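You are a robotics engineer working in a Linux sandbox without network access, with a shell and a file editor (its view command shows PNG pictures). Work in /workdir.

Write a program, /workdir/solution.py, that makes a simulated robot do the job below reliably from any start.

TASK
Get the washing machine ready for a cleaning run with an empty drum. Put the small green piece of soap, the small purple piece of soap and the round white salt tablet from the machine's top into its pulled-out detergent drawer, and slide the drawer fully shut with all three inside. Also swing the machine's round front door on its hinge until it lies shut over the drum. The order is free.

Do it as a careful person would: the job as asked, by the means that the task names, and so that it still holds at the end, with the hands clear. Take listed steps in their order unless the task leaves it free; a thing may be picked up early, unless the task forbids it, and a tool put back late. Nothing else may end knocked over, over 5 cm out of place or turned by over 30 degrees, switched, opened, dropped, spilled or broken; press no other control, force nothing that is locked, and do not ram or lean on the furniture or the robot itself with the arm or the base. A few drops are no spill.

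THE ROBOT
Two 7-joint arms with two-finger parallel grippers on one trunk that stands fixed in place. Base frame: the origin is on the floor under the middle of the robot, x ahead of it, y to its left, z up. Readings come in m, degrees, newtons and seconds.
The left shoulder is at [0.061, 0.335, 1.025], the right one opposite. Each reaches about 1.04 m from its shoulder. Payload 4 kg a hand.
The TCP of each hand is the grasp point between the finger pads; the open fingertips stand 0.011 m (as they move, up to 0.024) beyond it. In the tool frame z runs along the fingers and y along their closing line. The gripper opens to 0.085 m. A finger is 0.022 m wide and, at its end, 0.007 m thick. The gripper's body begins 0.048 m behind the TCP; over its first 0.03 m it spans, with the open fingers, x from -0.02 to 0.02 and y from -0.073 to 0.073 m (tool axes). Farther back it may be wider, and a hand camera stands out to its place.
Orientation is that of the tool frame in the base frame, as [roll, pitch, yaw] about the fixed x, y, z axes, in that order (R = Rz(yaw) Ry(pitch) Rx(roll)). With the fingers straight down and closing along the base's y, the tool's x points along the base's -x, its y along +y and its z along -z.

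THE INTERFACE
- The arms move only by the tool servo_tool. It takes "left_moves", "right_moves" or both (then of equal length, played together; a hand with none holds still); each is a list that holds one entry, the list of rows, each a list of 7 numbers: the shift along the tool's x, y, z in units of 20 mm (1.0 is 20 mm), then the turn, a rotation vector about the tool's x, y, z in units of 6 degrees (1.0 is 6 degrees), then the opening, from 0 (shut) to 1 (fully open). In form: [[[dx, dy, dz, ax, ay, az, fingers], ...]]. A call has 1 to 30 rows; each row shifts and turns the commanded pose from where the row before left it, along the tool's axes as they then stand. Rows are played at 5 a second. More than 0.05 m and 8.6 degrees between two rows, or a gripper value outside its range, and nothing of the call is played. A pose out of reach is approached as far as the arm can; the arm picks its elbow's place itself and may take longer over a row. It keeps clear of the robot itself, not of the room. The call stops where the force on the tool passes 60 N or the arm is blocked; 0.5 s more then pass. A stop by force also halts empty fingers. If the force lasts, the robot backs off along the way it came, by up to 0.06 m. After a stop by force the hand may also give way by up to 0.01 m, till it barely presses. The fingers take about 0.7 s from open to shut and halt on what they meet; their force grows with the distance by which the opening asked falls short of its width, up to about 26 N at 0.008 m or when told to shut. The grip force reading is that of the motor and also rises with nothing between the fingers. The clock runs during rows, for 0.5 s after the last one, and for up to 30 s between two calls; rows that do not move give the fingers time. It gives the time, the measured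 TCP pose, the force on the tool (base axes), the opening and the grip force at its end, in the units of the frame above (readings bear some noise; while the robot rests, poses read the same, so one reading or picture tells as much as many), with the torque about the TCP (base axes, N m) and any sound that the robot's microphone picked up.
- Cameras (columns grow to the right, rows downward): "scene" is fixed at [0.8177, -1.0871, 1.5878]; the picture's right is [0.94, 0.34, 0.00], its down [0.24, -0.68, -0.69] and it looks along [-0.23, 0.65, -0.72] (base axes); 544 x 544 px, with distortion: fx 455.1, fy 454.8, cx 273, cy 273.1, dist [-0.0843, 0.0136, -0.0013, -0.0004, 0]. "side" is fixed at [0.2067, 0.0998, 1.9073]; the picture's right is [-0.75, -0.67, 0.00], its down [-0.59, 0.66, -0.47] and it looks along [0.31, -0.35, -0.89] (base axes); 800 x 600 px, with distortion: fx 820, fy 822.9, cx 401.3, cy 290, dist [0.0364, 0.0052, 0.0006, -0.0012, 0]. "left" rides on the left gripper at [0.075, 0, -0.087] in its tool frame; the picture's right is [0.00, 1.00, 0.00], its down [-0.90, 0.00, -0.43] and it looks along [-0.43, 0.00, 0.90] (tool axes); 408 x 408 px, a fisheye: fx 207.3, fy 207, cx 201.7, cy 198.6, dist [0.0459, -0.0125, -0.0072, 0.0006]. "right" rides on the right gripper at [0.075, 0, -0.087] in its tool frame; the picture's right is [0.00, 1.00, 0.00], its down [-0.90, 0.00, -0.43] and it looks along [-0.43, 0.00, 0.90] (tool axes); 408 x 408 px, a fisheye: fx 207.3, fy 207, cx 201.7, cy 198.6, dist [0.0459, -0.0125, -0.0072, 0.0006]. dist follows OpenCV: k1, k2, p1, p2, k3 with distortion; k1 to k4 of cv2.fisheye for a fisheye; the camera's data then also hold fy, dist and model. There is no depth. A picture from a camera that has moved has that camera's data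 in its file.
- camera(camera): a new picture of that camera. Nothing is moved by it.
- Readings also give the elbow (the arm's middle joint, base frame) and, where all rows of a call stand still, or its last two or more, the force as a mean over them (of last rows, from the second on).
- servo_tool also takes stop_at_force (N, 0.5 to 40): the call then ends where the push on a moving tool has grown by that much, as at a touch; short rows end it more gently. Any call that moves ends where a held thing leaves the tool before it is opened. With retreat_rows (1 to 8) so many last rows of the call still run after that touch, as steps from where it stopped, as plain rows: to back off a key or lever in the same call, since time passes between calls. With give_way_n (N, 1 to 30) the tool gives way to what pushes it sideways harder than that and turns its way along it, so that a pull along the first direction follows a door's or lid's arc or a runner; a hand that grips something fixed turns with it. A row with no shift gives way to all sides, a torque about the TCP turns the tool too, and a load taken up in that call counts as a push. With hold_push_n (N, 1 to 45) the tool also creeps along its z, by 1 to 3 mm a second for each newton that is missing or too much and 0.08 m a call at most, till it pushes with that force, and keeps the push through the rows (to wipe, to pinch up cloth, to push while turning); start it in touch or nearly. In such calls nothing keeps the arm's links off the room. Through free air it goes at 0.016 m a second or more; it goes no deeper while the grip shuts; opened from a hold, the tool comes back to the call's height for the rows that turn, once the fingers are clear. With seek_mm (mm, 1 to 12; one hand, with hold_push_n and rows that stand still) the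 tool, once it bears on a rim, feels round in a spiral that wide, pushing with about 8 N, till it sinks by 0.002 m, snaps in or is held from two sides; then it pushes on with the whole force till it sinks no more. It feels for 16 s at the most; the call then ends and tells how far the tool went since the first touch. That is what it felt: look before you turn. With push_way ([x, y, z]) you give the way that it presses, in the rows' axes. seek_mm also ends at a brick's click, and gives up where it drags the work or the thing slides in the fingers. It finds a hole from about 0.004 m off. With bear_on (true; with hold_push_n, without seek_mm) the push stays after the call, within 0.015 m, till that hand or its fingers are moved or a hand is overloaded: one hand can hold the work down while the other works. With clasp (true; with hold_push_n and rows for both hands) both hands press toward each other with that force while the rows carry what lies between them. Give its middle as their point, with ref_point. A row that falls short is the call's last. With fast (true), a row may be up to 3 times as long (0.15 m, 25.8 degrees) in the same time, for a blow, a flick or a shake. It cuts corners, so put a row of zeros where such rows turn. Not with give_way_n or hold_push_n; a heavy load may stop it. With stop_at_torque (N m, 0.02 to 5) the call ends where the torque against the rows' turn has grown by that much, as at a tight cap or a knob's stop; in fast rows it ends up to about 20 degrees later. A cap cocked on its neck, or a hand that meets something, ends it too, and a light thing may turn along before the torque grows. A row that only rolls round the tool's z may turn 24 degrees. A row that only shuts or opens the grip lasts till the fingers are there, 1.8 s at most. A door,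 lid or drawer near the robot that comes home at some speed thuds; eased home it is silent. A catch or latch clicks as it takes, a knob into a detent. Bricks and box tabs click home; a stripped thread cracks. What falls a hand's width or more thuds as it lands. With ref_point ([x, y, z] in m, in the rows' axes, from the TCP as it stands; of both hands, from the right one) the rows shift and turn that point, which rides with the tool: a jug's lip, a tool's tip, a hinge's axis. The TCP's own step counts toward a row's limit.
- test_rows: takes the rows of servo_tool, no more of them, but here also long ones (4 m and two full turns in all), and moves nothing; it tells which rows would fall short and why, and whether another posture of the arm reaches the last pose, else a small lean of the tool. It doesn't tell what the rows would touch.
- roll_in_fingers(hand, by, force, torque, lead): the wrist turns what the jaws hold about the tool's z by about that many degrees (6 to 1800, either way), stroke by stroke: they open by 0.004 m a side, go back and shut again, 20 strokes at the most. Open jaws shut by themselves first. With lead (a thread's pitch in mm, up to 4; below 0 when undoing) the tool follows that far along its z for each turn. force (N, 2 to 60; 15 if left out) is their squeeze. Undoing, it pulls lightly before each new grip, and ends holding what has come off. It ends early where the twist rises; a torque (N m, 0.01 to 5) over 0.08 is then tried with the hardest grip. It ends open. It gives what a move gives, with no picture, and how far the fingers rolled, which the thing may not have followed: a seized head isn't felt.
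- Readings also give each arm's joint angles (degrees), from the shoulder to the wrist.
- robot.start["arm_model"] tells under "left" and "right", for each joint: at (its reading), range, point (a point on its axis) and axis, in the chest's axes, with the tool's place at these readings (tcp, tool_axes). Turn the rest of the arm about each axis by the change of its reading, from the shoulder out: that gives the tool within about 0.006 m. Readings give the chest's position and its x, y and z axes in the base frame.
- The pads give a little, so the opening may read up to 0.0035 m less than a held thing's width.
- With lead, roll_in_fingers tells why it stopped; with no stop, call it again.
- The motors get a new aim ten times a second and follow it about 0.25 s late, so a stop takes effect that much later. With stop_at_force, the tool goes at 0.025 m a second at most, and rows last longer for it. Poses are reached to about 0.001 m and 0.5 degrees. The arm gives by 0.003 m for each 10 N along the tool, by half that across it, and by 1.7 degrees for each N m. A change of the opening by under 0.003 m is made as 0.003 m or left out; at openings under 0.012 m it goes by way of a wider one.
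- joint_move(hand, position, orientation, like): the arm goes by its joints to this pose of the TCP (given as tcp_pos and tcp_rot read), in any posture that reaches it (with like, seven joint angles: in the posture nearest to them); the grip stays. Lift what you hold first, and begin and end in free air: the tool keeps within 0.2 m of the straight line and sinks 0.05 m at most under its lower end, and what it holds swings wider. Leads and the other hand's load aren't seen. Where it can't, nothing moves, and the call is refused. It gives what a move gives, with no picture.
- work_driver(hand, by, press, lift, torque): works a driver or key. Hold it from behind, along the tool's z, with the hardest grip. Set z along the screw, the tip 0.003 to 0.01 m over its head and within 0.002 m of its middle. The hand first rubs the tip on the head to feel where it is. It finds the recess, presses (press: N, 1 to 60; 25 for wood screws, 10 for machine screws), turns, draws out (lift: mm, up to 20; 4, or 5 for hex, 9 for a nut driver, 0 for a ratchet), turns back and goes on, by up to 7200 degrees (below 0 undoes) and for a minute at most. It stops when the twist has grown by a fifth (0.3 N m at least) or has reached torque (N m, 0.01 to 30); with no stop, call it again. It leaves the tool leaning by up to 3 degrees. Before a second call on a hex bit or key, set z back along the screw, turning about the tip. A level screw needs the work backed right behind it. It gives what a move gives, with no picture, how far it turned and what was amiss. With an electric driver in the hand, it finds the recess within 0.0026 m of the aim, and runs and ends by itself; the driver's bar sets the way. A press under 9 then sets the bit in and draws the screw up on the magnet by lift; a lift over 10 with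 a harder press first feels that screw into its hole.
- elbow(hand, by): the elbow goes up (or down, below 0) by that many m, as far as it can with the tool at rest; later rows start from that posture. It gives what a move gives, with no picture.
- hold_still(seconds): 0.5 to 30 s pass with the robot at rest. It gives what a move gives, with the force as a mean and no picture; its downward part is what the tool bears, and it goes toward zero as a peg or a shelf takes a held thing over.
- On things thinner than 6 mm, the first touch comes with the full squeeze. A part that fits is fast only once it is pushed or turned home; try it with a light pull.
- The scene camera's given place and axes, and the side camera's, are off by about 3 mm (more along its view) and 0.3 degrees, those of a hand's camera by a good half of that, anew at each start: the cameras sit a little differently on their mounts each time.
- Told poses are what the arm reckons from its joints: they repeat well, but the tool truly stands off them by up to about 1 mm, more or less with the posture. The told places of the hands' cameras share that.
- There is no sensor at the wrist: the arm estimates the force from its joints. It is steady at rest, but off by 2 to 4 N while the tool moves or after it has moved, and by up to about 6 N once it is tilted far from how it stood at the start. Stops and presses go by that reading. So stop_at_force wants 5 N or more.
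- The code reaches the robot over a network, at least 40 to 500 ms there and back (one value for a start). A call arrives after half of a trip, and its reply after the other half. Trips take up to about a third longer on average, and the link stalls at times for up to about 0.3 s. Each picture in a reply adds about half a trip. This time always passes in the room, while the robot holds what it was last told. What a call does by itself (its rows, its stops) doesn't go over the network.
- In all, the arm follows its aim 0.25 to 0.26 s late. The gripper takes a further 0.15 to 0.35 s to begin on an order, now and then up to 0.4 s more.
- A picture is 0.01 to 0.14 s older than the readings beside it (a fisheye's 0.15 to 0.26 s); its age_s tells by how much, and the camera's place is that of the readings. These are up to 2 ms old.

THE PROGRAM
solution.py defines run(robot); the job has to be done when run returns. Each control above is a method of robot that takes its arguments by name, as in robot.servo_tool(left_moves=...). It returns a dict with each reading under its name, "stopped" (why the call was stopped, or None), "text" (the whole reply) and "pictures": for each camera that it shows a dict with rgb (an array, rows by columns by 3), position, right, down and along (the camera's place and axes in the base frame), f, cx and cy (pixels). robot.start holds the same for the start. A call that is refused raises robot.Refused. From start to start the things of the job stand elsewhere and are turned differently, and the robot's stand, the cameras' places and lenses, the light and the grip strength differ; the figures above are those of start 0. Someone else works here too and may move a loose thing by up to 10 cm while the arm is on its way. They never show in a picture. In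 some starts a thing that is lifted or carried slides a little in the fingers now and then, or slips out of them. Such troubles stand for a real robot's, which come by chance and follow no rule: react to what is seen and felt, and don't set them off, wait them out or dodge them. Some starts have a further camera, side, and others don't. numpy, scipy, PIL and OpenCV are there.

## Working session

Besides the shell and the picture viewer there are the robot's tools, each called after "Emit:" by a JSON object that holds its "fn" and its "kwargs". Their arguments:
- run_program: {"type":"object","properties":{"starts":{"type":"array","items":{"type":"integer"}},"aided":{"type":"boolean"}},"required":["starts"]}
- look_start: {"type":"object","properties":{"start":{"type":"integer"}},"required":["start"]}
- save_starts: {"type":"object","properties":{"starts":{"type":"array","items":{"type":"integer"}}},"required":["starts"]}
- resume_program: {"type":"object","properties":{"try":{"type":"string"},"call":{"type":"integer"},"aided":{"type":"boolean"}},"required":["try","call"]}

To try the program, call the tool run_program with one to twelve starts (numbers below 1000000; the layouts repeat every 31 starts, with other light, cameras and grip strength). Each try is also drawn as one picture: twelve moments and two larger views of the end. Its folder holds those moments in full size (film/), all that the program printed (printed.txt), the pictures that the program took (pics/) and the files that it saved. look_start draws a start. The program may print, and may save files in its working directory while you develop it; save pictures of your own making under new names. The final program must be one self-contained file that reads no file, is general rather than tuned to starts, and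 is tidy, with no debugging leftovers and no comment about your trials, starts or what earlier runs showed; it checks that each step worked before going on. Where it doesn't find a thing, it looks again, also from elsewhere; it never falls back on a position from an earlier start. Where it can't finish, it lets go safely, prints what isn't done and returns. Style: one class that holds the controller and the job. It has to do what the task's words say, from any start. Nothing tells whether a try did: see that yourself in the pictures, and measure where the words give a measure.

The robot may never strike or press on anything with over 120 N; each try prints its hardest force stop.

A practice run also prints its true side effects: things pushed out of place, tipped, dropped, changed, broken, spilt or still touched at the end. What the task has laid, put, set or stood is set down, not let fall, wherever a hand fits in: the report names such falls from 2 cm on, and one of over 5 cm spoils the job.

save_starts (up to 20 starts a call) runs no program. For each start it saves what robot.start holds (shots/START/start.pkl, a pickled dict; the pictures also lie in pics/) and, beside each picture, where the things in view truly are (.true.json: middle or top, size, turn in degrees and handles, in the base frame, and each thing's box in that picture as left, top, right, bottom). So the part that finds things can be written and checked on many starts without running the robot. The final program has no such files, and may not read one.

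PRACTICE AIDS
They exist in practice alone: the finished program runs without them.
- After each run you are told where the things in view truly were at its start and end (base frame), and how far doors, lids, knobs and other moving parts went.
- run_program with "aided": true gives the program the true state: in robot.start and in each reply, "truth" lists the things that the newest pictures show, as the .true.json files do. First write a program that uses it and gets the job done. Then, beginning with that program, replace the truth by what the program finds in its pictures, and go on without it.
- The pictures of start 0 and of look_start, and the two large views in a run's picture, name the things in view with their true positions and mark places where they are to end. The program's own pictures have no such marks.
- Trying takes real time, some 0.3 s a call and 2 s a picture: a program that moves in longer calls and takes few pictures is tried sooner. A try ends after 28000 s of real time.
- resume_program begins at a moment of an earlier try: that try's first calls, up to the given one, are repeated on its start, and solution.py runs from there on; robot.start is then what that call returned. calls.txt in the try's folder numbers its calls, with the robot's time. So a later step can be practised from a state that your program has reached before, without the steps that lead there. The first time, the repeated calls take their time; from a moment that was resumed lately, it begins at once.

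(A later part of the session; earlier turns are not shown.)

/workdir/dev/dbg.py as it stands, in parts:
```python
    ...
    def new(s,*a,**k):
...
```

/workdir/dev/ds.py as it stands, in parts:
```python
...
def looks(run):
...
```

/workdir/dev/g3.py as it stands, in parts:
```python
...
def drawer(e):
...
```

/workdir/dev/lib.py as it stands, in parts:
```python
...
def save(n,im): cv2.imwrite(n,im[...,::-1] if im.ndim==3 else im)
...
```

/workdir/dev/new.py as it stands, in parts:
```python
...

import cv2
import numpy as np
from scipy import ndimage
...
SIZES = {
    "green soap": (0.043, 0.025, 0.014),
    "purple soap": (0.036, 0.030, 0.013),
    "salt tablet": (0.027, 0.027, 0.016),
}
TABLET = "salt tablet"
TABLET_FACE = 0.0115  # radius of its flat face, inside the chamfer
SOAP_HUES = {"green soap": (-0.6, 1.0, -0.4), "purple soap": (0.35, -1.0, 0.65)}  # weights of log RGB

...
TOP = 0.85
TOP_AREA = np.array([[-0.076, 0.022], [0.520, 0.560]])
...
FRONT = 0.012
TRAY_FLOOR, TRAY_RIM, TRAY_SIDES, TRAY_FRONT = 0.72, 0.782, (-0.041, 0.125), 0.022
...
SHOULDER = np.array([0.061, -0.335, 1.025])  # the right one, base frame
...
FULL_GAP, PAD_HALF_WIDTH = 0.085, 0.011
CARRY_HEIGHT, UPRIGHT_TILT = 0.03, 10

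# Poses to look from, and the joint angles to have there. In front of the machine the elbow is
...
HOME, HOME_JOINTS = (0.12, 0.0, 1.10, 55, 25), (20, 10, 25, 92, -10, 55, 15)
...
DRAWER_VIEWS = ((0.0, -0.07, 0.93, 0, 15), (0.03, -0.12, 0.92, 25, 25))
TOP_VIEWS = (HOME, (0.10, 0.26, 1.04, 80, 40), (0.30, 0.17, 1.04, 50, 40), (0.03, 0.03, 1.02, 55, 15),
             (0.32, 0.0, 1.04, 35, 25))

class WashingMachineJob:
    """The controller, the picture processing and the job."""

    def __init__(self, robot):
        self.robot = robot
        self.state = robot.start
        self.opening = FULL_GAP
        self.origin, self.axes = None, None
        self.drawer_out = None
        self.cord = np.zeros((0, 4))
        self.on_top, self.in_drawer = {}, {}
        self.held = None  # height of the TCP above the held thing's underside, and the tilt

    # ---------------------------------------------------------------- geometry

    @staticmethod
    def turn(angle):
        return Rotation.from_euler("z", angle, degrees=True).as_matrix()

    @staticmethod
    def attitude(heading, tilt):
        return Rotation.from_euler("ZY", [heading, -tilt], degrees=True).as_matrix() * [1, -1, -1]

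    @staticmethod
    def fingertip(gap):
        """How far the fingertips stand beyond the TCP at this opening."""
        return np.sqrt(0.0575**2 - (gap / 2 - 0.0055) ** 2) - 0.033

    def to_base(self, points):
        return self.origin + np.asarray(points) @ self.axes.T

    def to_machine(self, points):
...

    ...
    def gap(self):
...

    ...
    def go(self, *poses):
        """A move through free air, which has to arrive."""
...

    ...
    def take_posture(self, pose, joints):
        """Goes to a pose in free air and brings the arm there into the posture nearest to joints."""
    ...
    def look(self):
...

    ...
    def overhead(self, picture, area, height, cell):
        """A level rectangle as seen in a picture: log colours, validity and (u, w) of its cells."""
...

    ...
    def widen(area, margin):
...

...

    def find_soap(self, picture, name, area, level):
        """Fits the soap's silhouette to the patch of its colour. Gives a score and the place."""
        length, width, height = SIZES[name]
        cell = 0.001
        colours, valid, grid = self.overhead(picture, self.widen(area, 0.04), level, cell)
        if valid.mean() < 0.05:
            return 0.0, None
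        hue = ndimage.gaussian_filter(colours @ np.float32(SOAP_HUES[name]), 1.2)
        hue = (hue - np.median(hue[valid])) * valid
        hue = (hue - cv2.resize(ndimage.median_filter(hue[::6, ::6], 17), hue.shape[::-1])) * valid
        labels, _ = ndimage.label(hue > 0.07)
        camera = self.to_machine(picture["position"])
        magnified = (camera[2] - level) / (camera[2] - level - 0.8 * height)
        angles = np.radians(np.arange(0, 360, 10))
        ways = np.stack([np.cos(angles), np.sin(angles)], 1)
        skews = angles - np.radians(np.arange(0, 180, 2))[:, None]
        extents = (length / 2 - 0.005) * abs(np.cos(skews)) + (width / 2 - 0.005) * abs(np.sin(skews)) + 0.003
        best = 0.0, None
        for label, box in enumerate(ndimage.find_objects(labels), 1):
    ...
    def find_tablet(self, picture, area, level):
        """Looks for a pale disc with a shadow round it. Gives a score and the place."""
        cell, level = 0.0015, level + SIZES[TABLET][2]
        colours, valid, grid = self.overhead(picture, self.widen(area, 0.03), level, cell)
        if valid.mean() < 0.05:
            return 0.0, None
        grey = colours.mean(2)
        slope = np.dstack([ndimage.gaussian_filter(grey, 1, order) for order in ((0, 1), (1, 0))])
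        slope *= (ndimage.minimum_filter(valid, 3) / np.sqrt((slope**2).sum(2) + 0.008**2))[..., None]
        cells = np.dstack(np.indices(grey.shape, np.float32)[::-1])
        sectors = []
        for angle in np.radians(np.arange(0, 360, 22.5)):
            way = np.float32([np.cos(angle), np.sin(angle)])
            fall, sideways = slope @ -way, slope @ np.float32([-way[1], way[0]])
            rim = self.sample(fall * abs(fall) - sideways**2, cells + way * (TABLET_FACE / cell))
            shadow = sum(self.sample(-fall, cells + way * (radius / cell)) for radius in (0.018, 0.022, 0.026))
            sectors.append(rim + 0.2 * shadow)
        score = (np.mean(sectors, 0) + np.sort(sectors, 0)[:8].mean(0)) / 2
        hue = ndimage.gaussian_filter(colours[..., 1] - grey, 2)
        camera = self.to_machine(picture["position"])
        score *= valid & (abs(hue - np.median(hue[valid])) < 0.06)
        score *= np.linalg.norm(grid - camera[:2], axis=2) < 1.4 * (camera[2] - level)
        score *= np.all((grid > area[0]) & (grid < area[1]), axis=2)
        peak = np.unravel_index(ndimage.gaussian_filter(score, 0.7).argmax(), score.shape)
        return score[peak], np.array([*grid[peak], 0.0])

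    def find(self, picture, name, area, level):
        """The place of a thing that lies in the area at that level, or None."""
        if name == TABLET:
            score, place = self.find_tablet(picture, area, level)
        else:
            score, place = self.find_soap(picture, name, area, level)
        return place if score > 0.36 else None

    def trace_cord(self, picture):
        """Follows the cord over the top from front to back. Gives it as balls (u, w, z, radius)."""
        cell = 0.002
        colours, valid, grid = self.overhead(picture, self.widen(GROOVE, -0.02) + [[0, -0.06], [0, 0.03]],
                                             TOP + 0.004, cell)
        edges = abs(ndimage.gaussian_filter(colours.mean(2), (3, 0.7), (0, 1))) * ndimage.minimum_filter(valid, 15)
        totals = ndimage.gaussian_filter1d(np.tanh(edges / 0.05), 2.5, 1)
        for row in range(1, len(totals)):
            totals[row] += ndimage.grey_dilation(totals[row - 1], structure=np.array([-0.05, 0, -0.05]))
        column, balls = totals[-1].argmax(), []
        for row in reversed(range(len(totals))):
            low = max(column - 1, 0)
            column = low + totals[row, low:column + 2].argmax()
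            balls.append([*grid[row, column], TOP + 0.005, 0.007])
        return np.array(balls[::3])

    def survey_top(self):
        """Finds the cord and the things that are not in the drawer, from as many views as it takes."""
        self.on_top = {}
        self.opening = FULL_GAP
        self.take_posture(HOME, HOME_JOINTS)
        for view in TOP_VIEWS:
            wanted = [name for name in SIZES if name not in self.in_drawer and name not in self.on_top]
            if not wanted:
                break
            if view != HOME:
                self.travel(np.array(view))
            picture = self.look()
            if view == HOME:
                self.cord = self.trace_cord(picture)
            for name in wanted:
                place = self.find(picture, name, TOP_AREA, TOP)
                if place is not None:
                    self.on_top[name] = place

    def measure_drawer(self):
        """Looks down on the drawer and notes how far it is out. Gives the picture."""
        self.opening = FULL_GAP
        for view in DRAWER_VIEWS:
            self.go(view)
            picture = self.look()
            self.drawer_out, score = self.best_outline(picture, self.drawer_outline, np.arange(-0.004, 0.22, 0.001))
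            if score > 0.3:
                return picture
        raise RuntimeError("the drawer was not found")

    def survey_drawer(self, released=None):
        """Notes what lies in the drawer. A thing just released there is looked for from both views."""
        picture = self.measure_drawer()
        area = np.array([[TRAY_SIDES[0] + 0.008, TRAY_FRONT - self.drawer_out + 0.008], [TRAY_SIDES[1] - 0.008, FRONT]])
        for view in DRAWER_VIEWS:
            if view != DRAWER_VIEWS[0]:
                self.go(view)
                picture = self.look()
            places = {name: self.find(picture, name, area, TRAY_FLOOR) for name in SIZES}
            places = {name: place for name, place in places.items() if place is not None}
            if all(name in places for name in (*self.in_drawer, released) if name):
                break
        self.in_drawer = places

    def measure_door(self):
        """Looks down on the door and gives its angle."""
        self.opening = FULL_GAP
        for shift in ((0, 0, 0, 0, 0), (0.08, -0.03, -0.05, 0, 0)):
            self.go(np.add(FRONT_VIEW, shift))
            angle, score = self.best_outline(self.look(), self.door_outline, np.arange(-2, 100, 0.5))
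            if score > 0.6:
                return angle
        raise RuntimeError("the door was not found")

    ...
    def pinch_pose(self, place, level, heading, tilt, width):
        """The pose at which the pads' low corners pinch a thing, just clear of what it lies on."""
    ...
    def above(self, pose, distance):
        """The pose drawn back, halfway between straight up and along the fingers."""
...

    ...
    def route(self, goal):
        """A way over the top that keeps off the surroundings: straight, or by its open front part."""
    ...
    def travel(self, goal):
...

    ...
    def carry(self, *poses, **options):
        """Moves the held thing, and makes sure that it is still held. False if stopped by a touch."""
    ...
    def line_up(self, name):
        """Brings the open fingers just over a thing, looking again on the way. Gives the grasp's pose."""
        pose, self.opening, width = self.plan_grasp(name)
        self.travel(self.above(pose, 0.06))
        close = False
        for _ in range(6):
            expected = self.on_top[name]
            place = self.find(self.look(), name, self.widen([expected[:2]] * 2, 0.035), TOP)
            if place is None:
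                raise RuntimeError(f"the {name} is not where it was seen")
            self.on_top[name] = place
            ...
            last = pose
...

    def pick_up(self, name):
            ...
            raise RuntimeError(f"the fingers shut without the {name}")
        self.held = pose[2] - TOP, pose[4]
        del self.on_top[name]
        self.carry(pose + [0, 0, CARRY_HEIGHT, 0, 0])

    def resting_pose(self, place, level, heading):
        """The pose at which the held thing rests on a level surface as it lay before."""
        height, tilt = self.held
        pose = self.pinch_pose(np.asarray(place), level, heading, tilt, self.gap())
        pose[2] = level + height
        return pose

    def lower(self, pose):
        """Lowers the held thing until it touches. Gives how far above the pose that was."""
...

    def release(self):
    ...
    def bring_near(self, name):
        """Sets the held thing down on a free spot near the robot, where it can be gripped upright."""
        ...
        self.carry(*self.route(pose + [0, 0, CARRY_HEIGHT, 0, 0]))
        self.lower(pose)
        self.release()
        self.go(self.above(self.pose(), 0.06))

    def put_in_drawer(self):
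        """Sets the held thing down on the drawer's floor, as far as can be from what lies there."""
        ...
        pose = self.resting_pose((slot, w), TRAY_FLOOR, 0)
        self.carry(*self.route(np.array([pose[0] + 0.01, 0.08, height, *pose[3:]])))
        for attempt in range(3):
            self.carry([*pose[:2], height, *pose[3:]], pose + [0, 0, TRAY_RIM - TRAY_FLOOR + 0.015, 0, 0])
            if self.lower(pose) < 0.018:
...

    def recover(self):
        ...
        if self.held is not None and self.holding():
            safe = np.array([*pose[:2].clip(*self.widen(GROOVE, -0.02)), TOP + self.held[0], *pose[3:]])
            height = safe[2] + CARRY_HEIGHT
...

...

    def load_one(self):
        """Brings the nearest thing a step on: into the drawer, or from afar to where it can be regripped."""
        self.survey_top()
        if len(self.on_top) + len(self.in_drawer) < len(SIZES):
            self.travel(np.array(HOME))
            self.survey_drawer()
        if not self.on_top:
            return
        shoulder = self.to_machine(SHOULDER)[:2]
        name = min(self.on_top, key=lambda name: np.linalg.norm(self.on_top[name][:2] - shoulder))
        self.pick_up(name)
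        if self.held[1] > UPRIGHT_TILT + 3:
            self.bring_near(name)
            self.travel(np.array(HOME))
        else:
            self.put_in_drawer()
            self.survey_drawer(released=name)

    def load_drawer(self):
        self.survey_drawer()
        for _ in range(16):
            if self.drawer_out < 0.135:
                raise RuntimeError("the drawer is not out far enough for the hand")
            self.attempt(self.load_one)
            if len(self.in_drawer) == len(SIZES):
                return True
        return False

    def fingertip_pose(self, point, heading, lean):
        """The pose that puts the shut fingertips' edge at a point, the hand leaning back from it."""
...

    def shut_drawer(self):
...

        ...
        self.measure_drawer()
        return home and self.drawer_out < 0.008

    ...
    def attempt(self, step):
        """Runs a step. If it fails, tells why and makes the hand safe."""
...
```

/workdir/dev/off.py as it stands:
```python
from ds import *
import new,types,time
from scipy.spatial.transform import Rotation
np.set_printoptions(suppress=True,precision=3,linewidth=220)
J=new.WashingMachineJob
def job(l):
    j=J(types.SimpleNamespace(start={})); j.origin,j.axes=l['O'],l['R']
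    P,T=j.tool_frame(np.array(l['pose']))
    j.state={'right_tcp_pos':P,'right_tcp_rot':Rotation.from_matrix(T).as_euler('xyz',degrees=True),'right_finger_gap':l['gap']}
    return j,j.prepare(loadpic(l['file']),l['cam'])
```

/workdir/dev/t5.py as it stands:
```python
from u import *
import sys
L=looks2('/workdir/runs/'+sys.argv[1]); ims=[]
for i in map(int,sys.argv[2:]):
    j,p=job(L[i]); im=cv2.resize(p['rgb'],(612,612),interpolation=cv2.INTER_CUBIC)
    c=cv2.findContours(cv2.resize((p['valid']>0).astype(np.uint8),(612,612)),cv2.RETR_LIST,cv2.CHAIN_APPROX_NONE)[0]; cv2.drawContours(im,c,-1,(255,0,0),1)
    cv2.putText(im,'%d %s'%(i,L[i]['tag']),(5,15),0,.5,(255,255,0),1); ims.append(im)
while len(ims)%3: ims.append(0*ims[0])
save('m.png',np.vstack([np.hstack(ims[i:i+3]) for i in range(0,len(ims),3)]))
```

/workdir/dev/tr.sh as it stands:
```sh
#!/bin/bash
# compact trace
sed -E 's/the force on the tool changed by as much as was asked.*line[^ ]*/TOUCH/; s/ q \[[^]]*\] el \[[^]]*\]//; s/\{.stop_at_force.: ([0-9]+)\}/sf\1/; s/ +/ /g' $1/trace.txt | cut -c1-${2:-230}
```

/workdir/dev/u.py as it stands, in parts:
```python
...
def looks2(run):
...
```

```bash
cd /workdir/dev; python - <<'E'
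s=open('new.py').read()
s=s.replace('''        hue = ndimage.gaussian_filter(colours @ np.float32(SOAP_HUES[name]), 1.2)
        hue = (hue - np.median(hue[valid])) * valid
        hue = (hue - cv2.resize(ndimage.median_filter(hue[::6, ::6], 17), hue.shape[::-1])) * valid
''','''        hue = self.tint(colours, valid, HUES[name], 1.2)
''')
s=s.replace('''    def find_soap(self''','''    @staticmethod
    def tint(colours, valid, weights, blur):
        """How much more of a hue each cell has than what lies round it."""
        hue = colours @ np.float32(weights)
        hue = ndimage.gaussian_filter((hue - np.median(hue[valid])) * valid, blur)
        return (hue - cv2.resize(ndimage.median_filter(hue[::6, ::6], 17), hue.shape[::-1])) * valid

    def find_soap(self''')
s=s.replace('''SOAP_HUES = {"green soap": (-0.6, 1.0, -0.4), "purple soap": (0.35, -1.0, 0.65)}  # weights of log RGB''',
'''HUES = {"green soap": (-0.6, 1.0, -0.4), "purple soap": (0.35, -1.0, 0.65), TABLET: (0.0, -1.0, 1.0)}  # of log RGB''')
s=s.replace('''        hue = ndimage.gaussian_filter(colours[..., 1] - grey, 2)
        camera = self.to_machine(picture["position"])
        score *= valid & (abs(hue - np.median(hue[valid])) < 0.06)
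''','''        score += TW * np.tanh(self.tint(colours, valid, HUES[TABLET], 3) / 0.025)
        score *= valid & (abs(self.tint(colours, valid, HUES["green soap"], 2)) < 0.09)
        camera = self.to_machine(picture["position"])
''')
s=s.replace('CARRY_HEIGHT, UPRIGHT','TW=0.3\nCARRY_HEIGHT, UPRIGHT')
open('new.py','w').write(s)
E
cat > t7.py <<'E'
from u import *
import sys
from multiprocessing import Pool
def one(r):
    out=[]
    for l in looks(r):
        t=l['tag'].split()
        if l['cam']!='right' or t[0] not in('survey1','survey2','survey3','hover','drawer','down'): continue
        j,p=job(l); c=l['items'].get('tablet')
        if t[0] in('hover','down'):
            if t[1]!='tablet' or c is None: continue
            todo=[(j.widen([c[:2]]*2,0.035),0.85,t[0])]
        else: todo=[(new.TOP_AREA,0.85,'top')]+([(np.array([[-0.033,-0.12],[0.117,0.012]]),0.72,'tray')] if t[0]=='drawer' else [])
        for area,z,kind in todo:
            here=c is not None and abs(c[2]-z)<0.03
            vis=j.overhead(p,j.widen([c[:2]]*2,0.018),c[2],0.002)[1].mean() if here else -1
            if here and np.linalg.norm(c[:2]-j.to_machine(p['position'])[:2])>1.4*(j.to_machine(p['position'])[2]-c[2]): vis=0
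            for tw in TWS:
                new.TW=tw; sc,pl=j.find_tablet(p,area,z)
                e=np.linalg.norm(pl[:2]-c[:2])*1000 if here and pl is not None else 999
                out.append((tw,kind,round(float(sc),2),round(e,1),vis,r[-7:],l['tag'],None if pl is None else pl.round(3)))
    return out
TWS=(0,0.2,0.35)
R=sum(Pool(6).map(one,RUNS),[])
for kind in('top','hover','down','tray'):
  for tw in TWS:
    v=[x for x in R if x[:2]==(tw,kind)]
    g=[x for x in v if x[3]<12 and x[4]>.9]; b=sorted([x for x in v if x[3]>=12],key=lambda x:-x[2])
    print(kind,tw,len(g),'true',np.percentile([x[2] for x in g],[0,10,50]),'err',np.percentile([x[3] for x in g],[50,100]),'false',[x[2] for x in b[:5]],'missed',sum(x[4]>.95 for x in b),b[0][5:] if b else '')
L=looks2('/workdir/runs/008_start58')
for i,c in((19,(.0165,.3845)),(23,(.057,.1235)),(24,(.058,.123)),(27,(.058,.123))):
    j,p=job(L[i]); o=[]
    for tw in TWS: new.TW=tw; o.append(j.find_tablet(p,j.widen([c]*2,.035),.85))
    print(o)
E
nproc; python t7.py
```

```text
2
top 0 30 true [0.4   0.529 0.885] err [3.75 8.2 ] false [0.59, 0.58, 0.33, 0.33, 0.27] missed 0 ('start11', 'drawer', array([0.097, 0.217, 0.   ]))
top 0.2 30 true [0.6   0.709 1.06 ] err [3.75 8.2 ] false [0.71, 0.68, 0.42, 0.4, 0.38] missed 0 ('start11', 'drawer', array([0.097, 0.217, 0.   ]))
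top 0.35 30 true [0.74  0.84  1.195] err [3.75 8.2 ] false [0.8, 0.75, 0.54, 0.53, 0.53] missed 0 ('start11', 'drawer', array([0.097, 0.217, 0.   ]))
hover 0 16 true [0.85  0.895 1.09 ] err [3.55 7.6 ] false [] missed 0 
hover 0.2 16 true [1.   1.05 1.26] err [3.55 7.6 ] false [] missed 0 
hover 0.35 16 true [1.09 1.17 1.39] err [3.55 7.6 ] false [] missed 0 
down 0 6 true [0.18 0.22 0.63] err [2.6 3.5] false [0.14, 0.07, 0.06, 0.05, 0.04] missed 10 ('_start1', 'down tablet', array([0.047, 0.296, 0.   ]))
down 0.2 6 true [0.34  0.385 0.795] err [2.6 3.5] false [0.3, 0.21, 0.18, 0.16, 0.14] missed 10 ('_start1', 'down tablet', array([0.047, 0.294, 0.   ]))
down 0.35 7 true [0.13  0.328 0.76 ] err [3.2 3.6] false [0.44, 0.33, 0.3, 0.27, 0.23] missed 9 ('_start1', 'down tablet', array([0.047, 0.294, 0.   ]))
tray 0 24 true [0.43  0.619 0.815] err [2.1 5. ] false [0.09, -0.0, -0.0, -0.0, -0.0] missed 0 ('_start1', 'drawer', array([ 0.054, -0.076,  0.   ]))
tray 0.2 24 true [0.33  0.5   0.695] err [2.1 5. ] false [0.11, 0.11, 0.11, 0.1, 0.07] missed 0 ('_start1', 'drawer', array([ 0.054, -0.076,  0.   ]))
tray 0.35 24 true [0.26  0.383 0.605] err [2.1 5. ] false [0.23, 0.21, 0.19, 0.17, 0.14] missed 0 ('start11', 'drawer', array([ 0.104, -0.088,  0.   ]))
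[(np.float32(0.41328388), array([0.018, 0.375, 0.   ])), (np.float32(0.6089701), array([0.018, 0.375, 0.   ])), (np.float32(0.7557348), array([0.018, 0.375, 0.   ]))]
[(np.float32(0.99965763), array([0.058, 0.123, 0.   ])), (np.float32(1.1430445), array([0.058, 0.123, 0.   ])), (np.float32(1.2505845), array([0.058, 0.123, 0.   ]))]
[(np.float32(0.36751258), array([0.057, 0.123, 0.   ])), (np.float32(0.50156844), array([0.057, 0.123, 0.   ])), (np.float32(0.6021103), array([0.057, 0.123, 0.   ]))]
[(np.float32(0.38968846), array([0.057, 0.123, 0.   ])), (np.float32(0.5203266), array([0.057, 0.123, 0.   ])), (np.float32(0.61830527), array([0.057, 0.123, 0.   ]))]
```

```bash
cd /workdir/dev; grep -c click ../runs/007_start43/trace.txt ../runs/008*/trace.txt; grep -h -o 'heard.*' ../runs/00[78]*/trace.txt | sort | uniq -c; python - <<'E'
s=open('new.py').read()
s=s.replace('TW=0.3\n','')
s=s.replace('score += TW * np.tanh(self.tint(colours, valid, HUES[TABLET], 3) / 0.025)','score += 0.2 * np.tanh(self.tint(colours, valid, HUES[TABLET], 3).clip(0) / 0.025)')
s=s.replace('"""Looks for a pale disc with a shadow round it. Gives a score and the place."""','"""Looks for a pale, cool white disc with a shadow round it. Gives a score and the place."""')
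a=s.index('    def find(self'); b=s.index('    def trace_cord')
s=s[:a]+'''    def find(self, picture, name, area, level):
        """Looks for a thing that lies in the area at that level. Gives a score and the place."""
        if name == TABLET:
            return self.find_tablet(picture, area, level)
        return self.find_soap(picture, name, area, level)

'''+s[b:]
a=s.index('    def survey_top(self'); b=s.index('    def measure_drawer')
s=s[:a]+'''    def survey_top(self):
        """Finds the cord and the things that are not in the drawer, from as many views as it takes."""
        self.on_top = {}
        scores = {name: LIKELY for name in SIZES if name not in self.in_drawer}
        self.opening = FULL_GAP
        self.take_posture(HOME, HOME_JOINTS)
        for view in TOP_VIEWS:
            if view != HOME:
                self.travel(np.array(view))
            picture = self.look()
            if view == HOME:
                self.cord = self.trace_cord(picture)
            for name in scores:
                score, place = self.find(picture, name, TOP_AREA, TOP)
                if score > scores[name]:
                    scores[name], self.on_top[name] = score, place
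            if min(scores.values()) > SURE:
                break

'''+s[b:]
a=s.index('    def survey_drawer(self'); b=s.index('    def measure_door')
s=s[:a]+'''    def survey_drawer(self):
        """Notes what lies in the drawer. If a thing that should be there is not seen, it looks from elsewhere."""
        picture = self.measure_drawer()
        area = self.widen([[TRAY_SIDES[0], TRAY_FRONT - self.drawer_out], [TRAY_SIDES[1], FRONT + 0.012]], -0.004)
        seen = {}
        for view in DRAWER_VIEWS:
            if view != DRAWER_VIEWS[0]:
                self.go(view)
                picture = self.look()
            for name in SIZES:
                score, place = self.find(picture, name, area, TRAY_FLOOR)
                if score > LIKELY:
                    seen[name] = place
            if seen.keys() >= self.in_drawer.keys():
                break
        self.in_drawer = seen

'''+s[b:]
s=s.replace('''            place = self.find(self.look(), name, self.widen([expected[:2]] * 2, 0.035), TOP)
            if place is None:''','''            score, place = self.find(self.look(), name, self.widen([expected[:2]] * 2, 0.035), TOP)
            if score < LIKELY:''')
s=s.replace('''        self.held = pose[2] - TOP, pose[4]
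        del self.on_top[name]
''','''        self.held = Grip(pose[2] - TOP, pose[4], self.on_top.pop(name)[2] - pose[3])
''')
s=s.replace('''        height, tilt = self.held
        pose = self.pinch_pose(np.asarray(place), level, heading, tilt, self.gap())
        pose[2] = level + height
''','''        pose = self.pinch_pose(np.asarray(place), level, heading, self.held.tilt, self.gap())
        pose[2] = level + self.held.height
''')
s=s.replace('''        self.lower(pose)
        self.release()
        self.go(self.above(self.pose(), 0.06))
''','''        self.lower(pose)
        self.on_top[name] = np.array([*spot, pose[3] + self.held.yaw])
        self.release()
        self.go(self.above(self.pose(), 0.06))
''')
s=s.replace('def put_in_drawer(self):','def put_in_drawer(self, name):')
s=s.replace('''        self.carry(*self.route(np.array([pose[0] + 0.01, 0.08, height, *pose[3:]])))
''','''        self.carry(*self.route(np.array([pose[0] + 0.01, 0.08, height, *pose[3:]])))
        self.in_drawer[name] = np.array([slot, w, self.held.yaw])
''')
s=s.replace('TOP + self.held[0]','TOP + self.held.height')
s=s.replace('''        self.held = None  # height of the TCP above the held thing's underside, and the tilt''','''        self.held = None''')
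s=s.replace('import cv2\n','from collections import namedtuple\n\nimport cv2\n')
s=s.replace('''

class WashingMachineJob:''','''
# How a thing is held: the TCP's height over its underside, the hand's tilt, its yaw from the heading.
Grip = namedtuple("Grip", "height tilt yaw")


class WashingMachineJob:''')
s=s.replace('''of log RGB
''','''of log RGB
LIKELY, SURE = 0.36, 0.55  # scores from which a thing counts as seen
''')
a=s.index('    def load_one(self'); b=s.index('    def fingertip_pose')
s=s[:a]+'''    def load_one(self):
        """Puts the nearest thing into the drawer. One that can't be gripped upright is brought near first."""
        self.survey_top()
        if not self.on_top:
            raise RuntimeError("nothing is seen on the machine's top")
        shoulder = self.to_machine(SHOULDER)[:2]
        name = min(self.on_top, key=lambda name: np.linalg.norm(self.on_top[name][:2] - shoulder))
        for _ in range(3):
            self.pick_up(name)
            if self.held.tilt < UPRIGHT_TILT + 3:
                return self.put_in_drawer(name)
            self.bring_near(name)
        raise RuntimeError(f"the {name} could not be gripped upright")

    def load_drawer(self):
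        """Loads one thing after another until all are seen in the drawer."""
        for _ in range(16):
            self.survey_drawer()
            if len(self.in_drawer) == len(SIZES):
                return True
            if self.drawer_out < 0.135:
                raise RuntimeError("the drawer is not out far enough for the hand")
            self.attempt(self.load_one)
        self.survey_drawer()
        return len(self.in_drawer) == len(SIZES)

'''+s[b:]
s=s.replace('return home and self.drawer_out < 0.008','return home and self.drawer_out < 0.012')
open('new.py','w').write(s)
E
sed -n '/def recover/,/# ------/p' new.py; cat > allviews.py <<'E'

SURE=5
E
cat new.py dbg.py allviews.py > ../solution.py
```

```text
../runs/007_start43/trace.txt:1
../runs/008_start44/trace.txt:1
../runs/008_start45/trace.txt:1
../runs/008_start58/trace.txt:1
../runs/008_start62/trace.txt:1
      5 heard: click
    def recover(self):
        """After a mishap: sets down what is held, and lifts the hand clear."""
        pose = self.pose()
        if self.held is not None and self.holding():
            safe = np.array([*pose[:2].clip(*self.widen(GROOVE, -0.02)), TOP + self.held.height, *pose[3:]])
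            height = safe[2] + CARRY_HEIGHT
            self.move([*pose[:2], height, *pose[3:]], [*safe[:2], height, *safe[3:]])
            self.move(safe, step=0.005, stop_at_force=6)
            self.release()
            pose = self.pose()
        self.held = None
        if pose[1] > FRONT + 0.03:
            self.move(self.above(pose, 0.06) if pose[2] < TOP + 0.1 else pose)
            self.move(*self.route(np.array(HOME)))
        else:
            clear = [pose[0], min(pose[1], -0.06)]
            self.move([*clear, *pose[2:]], [*clear, max(pose[2], TOP + 0.08), *pose[3:]])

    # ---------------------------------------------------------------- the job
```

Emit:
{"fn": "run_program", "kwargs": {"starts": [46,66,89,93]}}

```text
start 46: the program ran to its end; ended at 767 s after 455 calls; force stops 0; side effects: none; picture: runs/009_start46/film.png
truly, at the start (base frame, m): salt tablet middle [0.505, -0.155, 0.858], turned 118.0 degrees; detergent drawer top [0.448, -0.339, 0.72], turned -45.0 degrees; soap end middle [0.757, -0.098, 0.857], turned 21.0 degrees; soap end middle [0.75, -0.026, 0.857], turned -87.0 degrees; detergent drawer middle [0.436, -0.352, 0.748], slid to 0.15 (shut 0.0, open 0.16); washing machine door middle [0.412, -0.493, 0.44], turned to 60.0 degrees (shut 0.0, open 150.0); iron plug middle [0.51, 0.197, 0.948], turned -135.0 degrees; washing machine programme dial middle [0.646, -0.467, 0.765], turned to -0.0 degrees (shut 0.0, open 315.0); washing machine temperature button middle [0.721, -0.533, 0.752], slid to -0.0 (shut 0.0, open 0.003); washing machine plug middle [0.579, -0.409, 0.685], turned -149.0 degrees
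truly, at the end (base frame, m): salt tablet middle [0.505, -0.155, 0.858], turned 118.0 degrees; detergent drawer top [0.446, -0.342, 0.72], turned -45.0 degrees; soap end middle [0.474, -0.385, 0.727], turned -45.0 degrees; soap end middle [0.404, -0.317, 0.727], turned 136.0 degrees; detergent drawer middle [0.433, -0.354, 0.748], slid to 0.1531 (shut 0.0, open 0.16); washing machine door middle [0.625, -0.421, 0.44], turned to -0.0 degrees (shut 0.0, open 150.0); iron plug middle [0.51, 0.197, 0.948], turned -135.0 degrees; washing machine programme dial middle [0.646, -0.467, 0.765], turned to -0.0 degrees (shut 0.0, open 315.0); washing machine plug middle [0.579, -0.409, 0.685], turned -149.0 degrees; washing machine temperature button middle [0.721, -0.533, 0.752], slid to -0.0 (shut 0.0, open 0.003); washing machine start button middle [0.788, -0.598, 0.742], slid to -0.0 (shut 0.0, open 0.003)
truly, parts that move: detergent drawer slides from 0 (shut) to 160 (open) mm: 150 at the start, 150 to 153.1 on the way, 153.1 at the end; washing machine door turns from 0 (shut) to 150 (open) degrees: 60 at the start, -0 to 60 on the way, -0 at the end; washing machine programme dial turns from 0 (shut) to 315 (open) degrees: -0 at the start, -0 to -0 on the way, -0 at the end; washing machine temperature button slides from 0 (shut) to 3 (open) mm: -0 at the start, -0 to -0 on the way, -0 at the end; washer tap turns from 0 (shut) to 170 (open) degrees: -0 at the start, -0 to -0 on the way, -0 at the end; washing machine start button slides from 0 (shut) to 3 (open) mm: -0 at the start, -0 to -0 on the way, -0 at the end; washing machine drum turns from 0 (shut) to 360 (open) degrees: 0 at the start, 0 to 0 on the way, 0 at the end
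load_one: the salt tablet is not where it was seen
load_one: the salt tablet is not where it was seen
load_one: the salt tablet is not where it was seen
load_one: the salt tablet is not where it was seen
load_one: the salt tablet is not where it was seen
load_one: the salt tablet is not where it was seen
load_one: the salt tablet is not where it was seen
load_one: the salt tablet is not where it was seen
load_one: the salt tablet is not where it was seen
load_one: nothing is seen on the machine's top
load_one: the salt tablet is not where it was seen
load_one: the salt tablet is not where it was seen
load_one: the salt tablet is not where it was seen
load_one: nothing is seen on the machine's top
Not done: the salt tablet is not in the drawer; the drawer is not shut

start 66: the program ran to its end; ended at 373 s after 204 calls; force stops 0; side effects: none; picture: runs/009_start66/film.png
truly, at the start (base frame, m): salt tablet middle [0.704, -0.016, 0.858], turned 164.0 degrees; detergent drawer top [0.484, -0.233, 0.72], turned -45.0 degrees; soap end middle [0.713, 0.064, 0.857], turned -59.0 degrees; soap end middle [1.007, -0.287, 0.857], turned 6.0 degrees; detergent drawer middle [0.471, -0.246, 0.748], slid to 0.15 (shut 0.0, open 0.16); washing machine door middle [0.447, -0.387, 0.44], turned to 60.0 degrees (shut 0.0, open 150.0); iron plug middle [0.546, 0.303, 0.948], turned -135.0 degrees
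truly, at the end (base frame, m): salt tablet middle [0.615, -0.165, 0.728], turned 90.0 degrees; soap end middle [0.549, -0.095, 0.727], turned -136.0 degrees; soap end middle [0.582, -0.13, 0.727], turned -135.0 degrees; detergent drawer middle [0.577, -0.14, 0.748], slid to -0.0 (shut 0.0, open 0.16); washing machine door middle [0.66, -0.314, 0.44], turned to -0.0 degrees (shut 0.0, open 150.0); iron plug middle [0.546, 0.303, 0.948], turned -135.0 degrees; washing machine programme dial middle [0.681, -0.361, 0.765], turned to -0.0 degrees (shut 0.0, open 315.0); washing machine plug middle [0.614, -0.303, 0.685], turned -149.0 degrees; washing machine temperature button middle [0.757, -0.427, 0.752], slid to -0.0 (shut 0.0, open 0.003); washing machine start button middle [0.823, -0.492, 0.742], slid to -0.0 (shut 0.0, open 0.003)
truly, parts that move: detergent drawer slides from 0 (shut) to 160 (open) mm: 150 at the start, -0 to 150 on the way, -0 at the end; washing machine door turns from 0 (shut) to 150 (open) degrees: 60 at the start, -0 to 60 on the way, -0 at the end; washing machine programme dial turns from 0 (shut) to 315 (open) degrees: -0 at the start, -0 to -0 on the way, -0 at the end; washing machine temperature button slides from 0 (shut) to 3 (open) mm: -0 at the start, -0 to -0 on the way, -0 at the end; washer tap turns from 0 (shut) to 170 (open) degrees: -0 at the start, -0 to -0 on the way, -0 at the end; washing machine start button slides from 0 (shut) to 3 (open) mm: -0 at the start, -0 to -0 on the way, -0 at the end; washing machine drum turns from 0 (shut) to 360 (open) degrees: 0 at the start, 0 to 0 on the way, 0 at the end
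load_one: the green soap is not where it was seen
load_one: the thing slipped out of the fingers
Done.

start 89: the program ran to its end; ended at 290 s after 155 calls; force stops 0; side effects: none; picture: runs/009_start89/film.png
truly, at the start (base frame, m): salt tablet middle [0.846, 0.094, 0.858], turned 119.0 degrees; detergent drawer top [0.554, -0.233, 0.72], turned -45.0 degrees; soap end middle [0.659, -0.134, 0.857], turned -11.0 degrees; soap end middle [0.762, 0.018, 0.857], turned 60.0 degrees; detergent drawer middle [0.542, -0.246, 0.748], slid to 0.15 (shut 0.0, open 0.16); washing machine door middle [0.518, -0.387, 0.44], turned to 60.0 degrees (shut 0.0, open 150.0); iron plug middle [0.616, 0.303, 0.948], turned -135.0 degrees; washing machine programme dial middle [0.752, -0.361, 0.765], turned to -0.0 degrees (shut 0.0, open 315.0)
truly, at the end (base frame, m): salt tablet middle [0.654, -0.134, 0.728], turned 46.0 degrees; soap end middle [0.688, -0.169, 0.727], turned -45.0 degrees; soap end middle [0.619, -0.098, 0.727], turned -45.0 degrees; detergent drawer middle [0.648, -0.14, 0.748], slid to -0.0 (shut 0.0, open 0.16); washing machine door middle [0.731, -0.315, 0.44], turned to -0.0 degrees (shut 0.0, open 150.0); iron plug middle [0.616, 0.303, 0.948], turned -135.0 degrees; washing machine programme dial middle [0.752, -0.361, 0.765], turned to -0.0 degrees (shut 0.0, open 315.0); washing machine plug middle [0.685, -0.303, 0.685], turned -149.0 degrees; washing machine temperature button middle [0.827, -0.427, 0.752], slid to -0.0 (shut 0.0, open 0.003); washing machine start button middle [0.894, -0.492, 0.742], slid to -0.0 (shut 0.0, open 0.003)
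truly, parts that move: detergent drawer slides from 0 (shut) to 160 (open) mm: 150 at the start, -0 to 150 on the way, -0 at the end; washing machine door turns from 0 (shut) to 150 (open) degrees: 60 at the start, -0 to 60 on the way, -0 at the end; washing machine programme dial turns from 0 (shut) to 315 (open) degrees: -0 at the start, -0 to -0 on the way, -0 at the end; washing machine temperature button slides from 0 (shut) to 3 (open) mm: -0 at the start, -0 to -0 on the way, -0 at the end; washer tap turns from 0 (shut) to 170 (open) degrees: -0 at the start, -0 to -0 on the way, -0 at the end; washing machine start button slides from 0 (shut) to 3 (open) mm: -0 at the start, -0 to -0 on the way, -0 at the end; washing machine drum turns from 0 (shut) to 360 (open) degrees: 0 at the start, 0 to 0 on the way, 0 at the end
Done.

start 93: the program ran to its end; ended at 377 s after 237 calls; force stops 0; side effects: none; picture: runs/009_start93/film.png
truly, at the start (base frame, m): salt tablet middle [0.718, -0.1, 0.858], turned -121.0 degrees; detergent drawer top [0.519, -0.339, 0.72], turned -45.0 degrees; soap end middle [0.841, -0.11, 0.857], turned -52.0 degrees; soap end middle [0.928, -0.277, 0.857], turned -54.0 degrees; detergent drawer middle [0.506, -0.352, 0.748], slid to 0.15 (shut 0.0, open 0.16); washing machine door middle [0.483, -0.493, 0.44], turned to 60.0 degrees (shut 0.0, open 150.0); iron plug middle [0.581, 0.197, 0.948], turned -135.0 degrees
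truly, at the end (base frame, m): salt tablet middle [0.65, -0.272, 0.728], turned 176.0 degrees; soap end middle [0.583, -0.202, 0.727], turned -136.0 degrees; soap end middle [0.616, -0.237, 0.727], turned 135.0 degrees; detergent drawer middle [0.612, -0.246, 0.748], slid to -0.0 (shut 0.0, open 0.16); washing machine door middle [0.696, -0.421, 0.44], turned to -0.0 degrees (shut 0.0, open 150.0); washing machine programme dial middle [0.717, -0.467, 0.765], turned to -0.0 degrees (shut 0.0, open 315.0); washing machine plug middle [0.65, -0.409, 0.685], turned -149.0 degrees; washing machine temperature button middle [0.792, -0.533, 0.752], slid to -0.0 (shut 0.0, open 0.003); iron plug middle [0.581, 0.197, 0.948], turned -135.0 degrees; washing machine start button middle [0.858, -0.598, 0.742], slid to -0.0 (shut 0.0, open 0.003)
truly, parts that move: detergent drawer slides from 0 (shut) to 160 (open) mm: 150 at the start, -0 to 150 on the way, -0 at the end; washing machine door turns from 0 (shut) to 150 (open) degrees: 60 at the start, -0 to 60 on the way, -0 at the end; washing machine programme dial turns from 0 (shut) to 315 (open) degrees: -0 at the start, -0 to -0 on the way, -0 at the end; washing machine temperature button slides from 0 (shut) to 3 (open) mm: -0 at the start, -0 to -0 on the way, -0 at the end; washer tap turns from 0 (shut) to 170 (open) degrees: -0 at the start, -0 to -0 on the way, -0 at the end; washing machine start button slides from 0 (shut) to 3 (open) mm: -0 at the start, -0 to -0 on the way, -0 at the end; washing machine drum turns from 0 (shut) to 360 (open) degrees: 0 at the start, 0 to 0 on the way, 0 at the end
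load_one: the thing slipped out of the fingers
load_one: the green soap is not where it was seen
load_one: the thing slipped out of the fingers
Done.
```

```bash
cd /workdir/dev; ./tr.sh ../runs/009_start46 150 | awk '/^LOOK|^find tab|^plan|RECOV|outline|groove/' | head -40 ; python t5.py 009_start46 2 3 4 5 6 1
```

```text
groove [ 0.4558 -0.2759 0. ] -45.0 [1.5574 0.16 0.6604 0.3561]
LOOK 0 locate_machine
groove [ 0.4537 -0.2738 0. ] -45.0 [0.4762 0.0525 0.4484 0.2885]
groove [ 0.453 -0.2773 0. ] -44.5 [0.5135 0.1881 0.4555 0.3382]
LOOK 1 measure_drawer
outline drawer_outline [0.147 1.6864]
find tablet 0.72 -0.0 [-0.067 -0.151 0. ]
LOOK 2 survey_top
find tablet 0.85 0.22 [0.4835 0.0415 0. ]
LOOK 3 survey_top
find tablet 0.85 0.24 [0.449 0.061 0. ]
LOOK 4 survey_top
find tablet 0.85 0.29 [0.4925 0.049 0. ]
LOOK 5 survey_top
find tablet 0.85 0.5 [-0.049 0.121 0. ]
LOOK 6 survey_top
find tablet 0.85 0.29 [0.497 0.0385 0. ]
plan salt tablet [-0.049 0.121 0.8754 67.5 0. ] [0.049 0.027] [0.2252 0.0654 0.1718]
LOOK 7 line_up
find tablet 0.85 0.91 [-0.0495 0.125 0. ]
plan salt tablet [-0.0495 0.125 0.8754 67.5 0. ] [0.049 0.027] [0.2219 0.0628 0.1694]
LOOK 8 line_up
find tablet 0.85 0.21 [-0.038 0.0945 0. ]
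RECOVERED
LOOK 9 measure_drawer
outline drawer_outline [0.147 1.6396]
find tablet 0.72 0.0 [-0.067 -0.151 0. ]
LOOK 10 survey_top
find tablet 0.85 0.33 [-0.052 0.1225 0. ]
LOOK 11 survey_top
find tablet 0.85 0.2 [0.4475 0.061 0. ]
LOOK 12 survey_top
find tablet 0.85 0.29 [0.476 0.0835 0. ]
LOOK 13 survey_top
find tablet 0.85 0.16 [0.2555 0.0475 0. ]
LOOK 14 survey_top
find tablet 0.85 0.24 [0.4775 0.238 0. ]
plan green soap [ 0.0904 0.3395 0.8771 64. 10. ] [0.047 0.025] [0.0303 0.1012 0.0213]
LOOK 15 line_up
plan green soap [ 0.0914 0.3381 0.8771 66. 10. ] [0.047 0.025] [0.0309 0.104 0.0228]
```

View /workdir/dev/m.png

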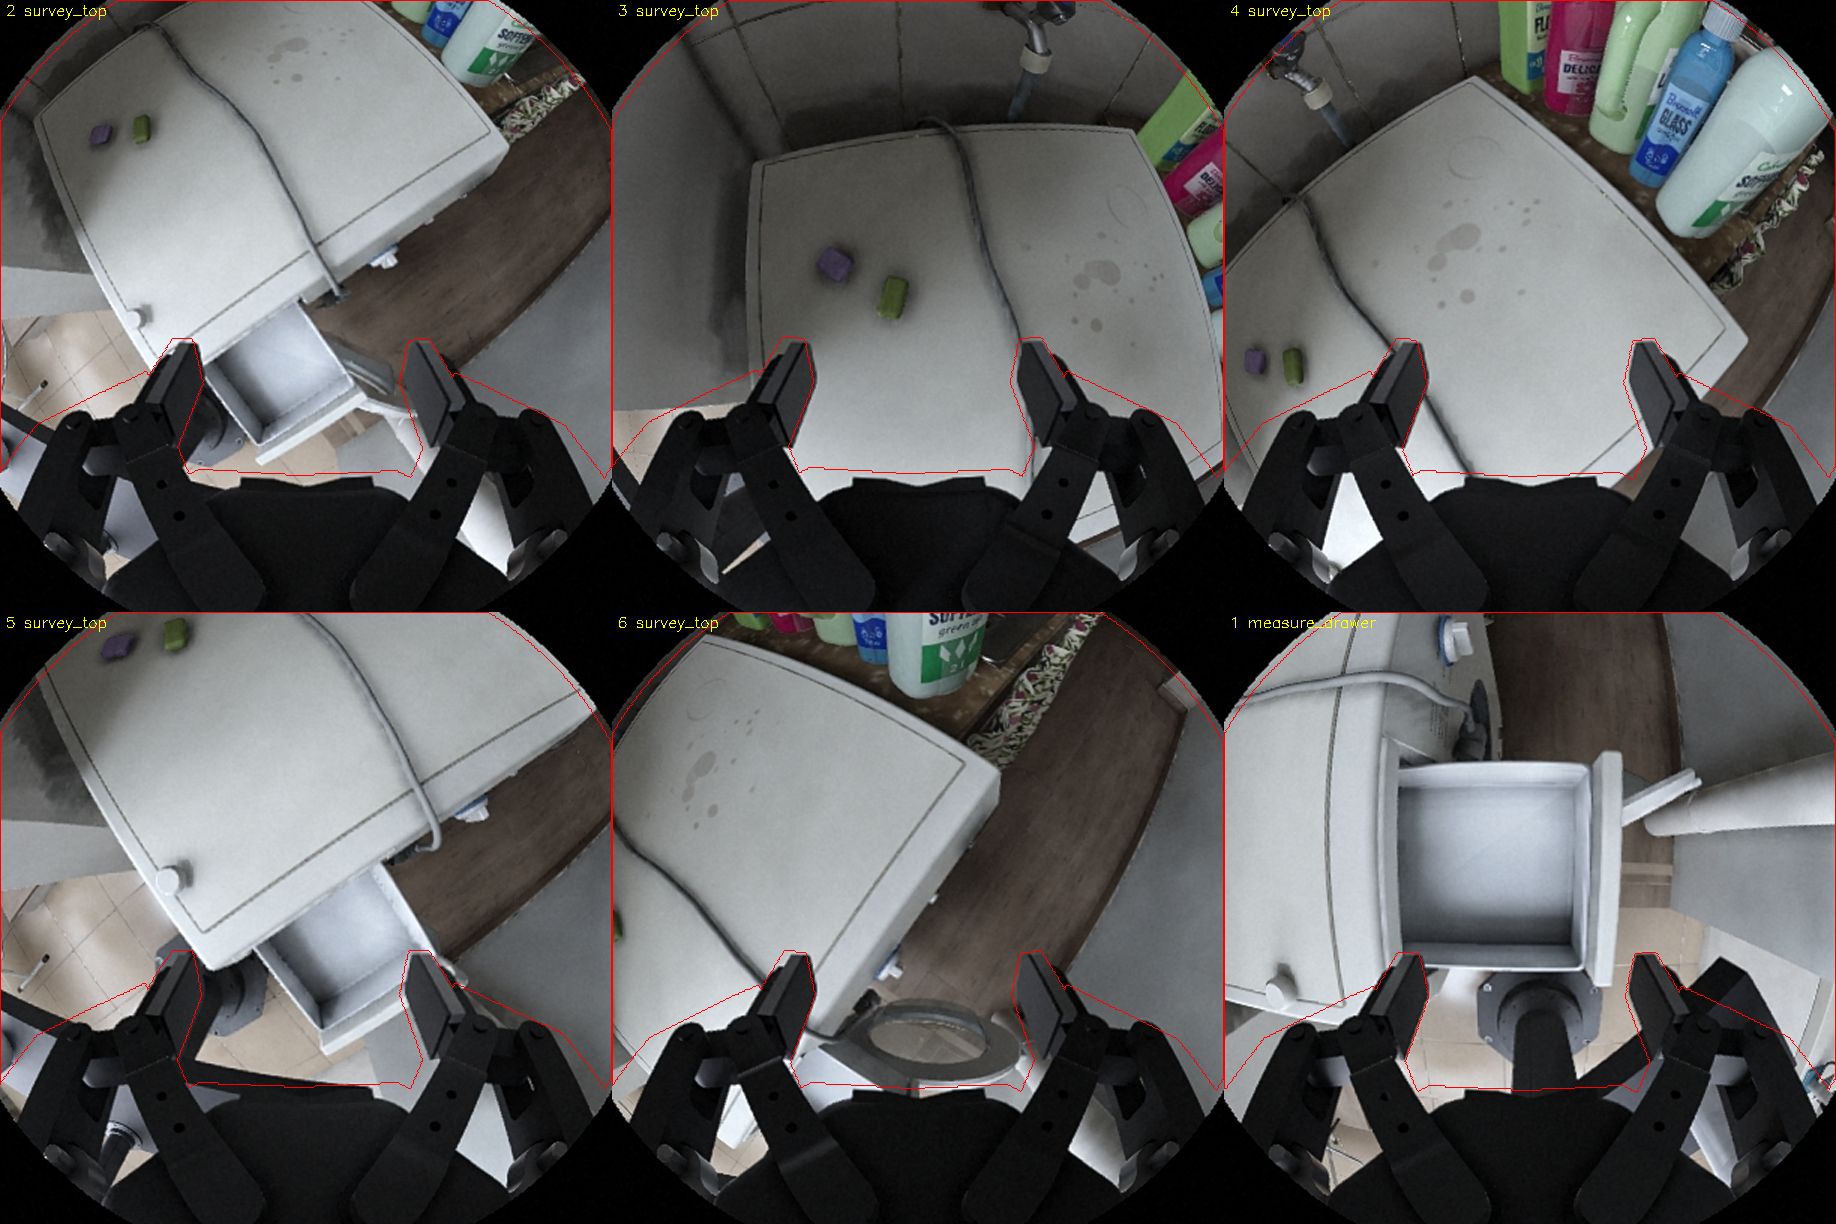

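```bash
cd /workdir/dev; cat > t8.py <<'E'
from u import *
from scipy import ndimage
ims=[]
for r,ii,c in(('009_start46',(2,5,7,8,10),(-.0495,.125)),('008_start58',(19,),(.0165,.3845)),('008_start58',(23,24),(.058,.123))):
    L=looks2('/workdir/runs/'+r)
    for i in ii:
        j,p=job(L[i]); col,v,g=j.overhead(p,j.widen([c]*2,0.04),0.866,0.0004)
        col=col[:200,:200]; gr=col.mean(2); m=np.median(gr)
        a=np.clip((gr-m)*350+170,0,255); b=ndimage.gaussian_filter(col[...,2]-col[...,1],4); b=np.clip((b-np.median(b))*2000+128,0,255)
        rgb=np.clip(np.exp(col)-8,0,255)
        ims.append(np.vstack([rgb,np.dstack([a]*3),np.dstack([b]*3)]).astype(np.uint8))
save('m.png',np.hstack(ims))
E
python t8.py
```

```text
(no output)
```

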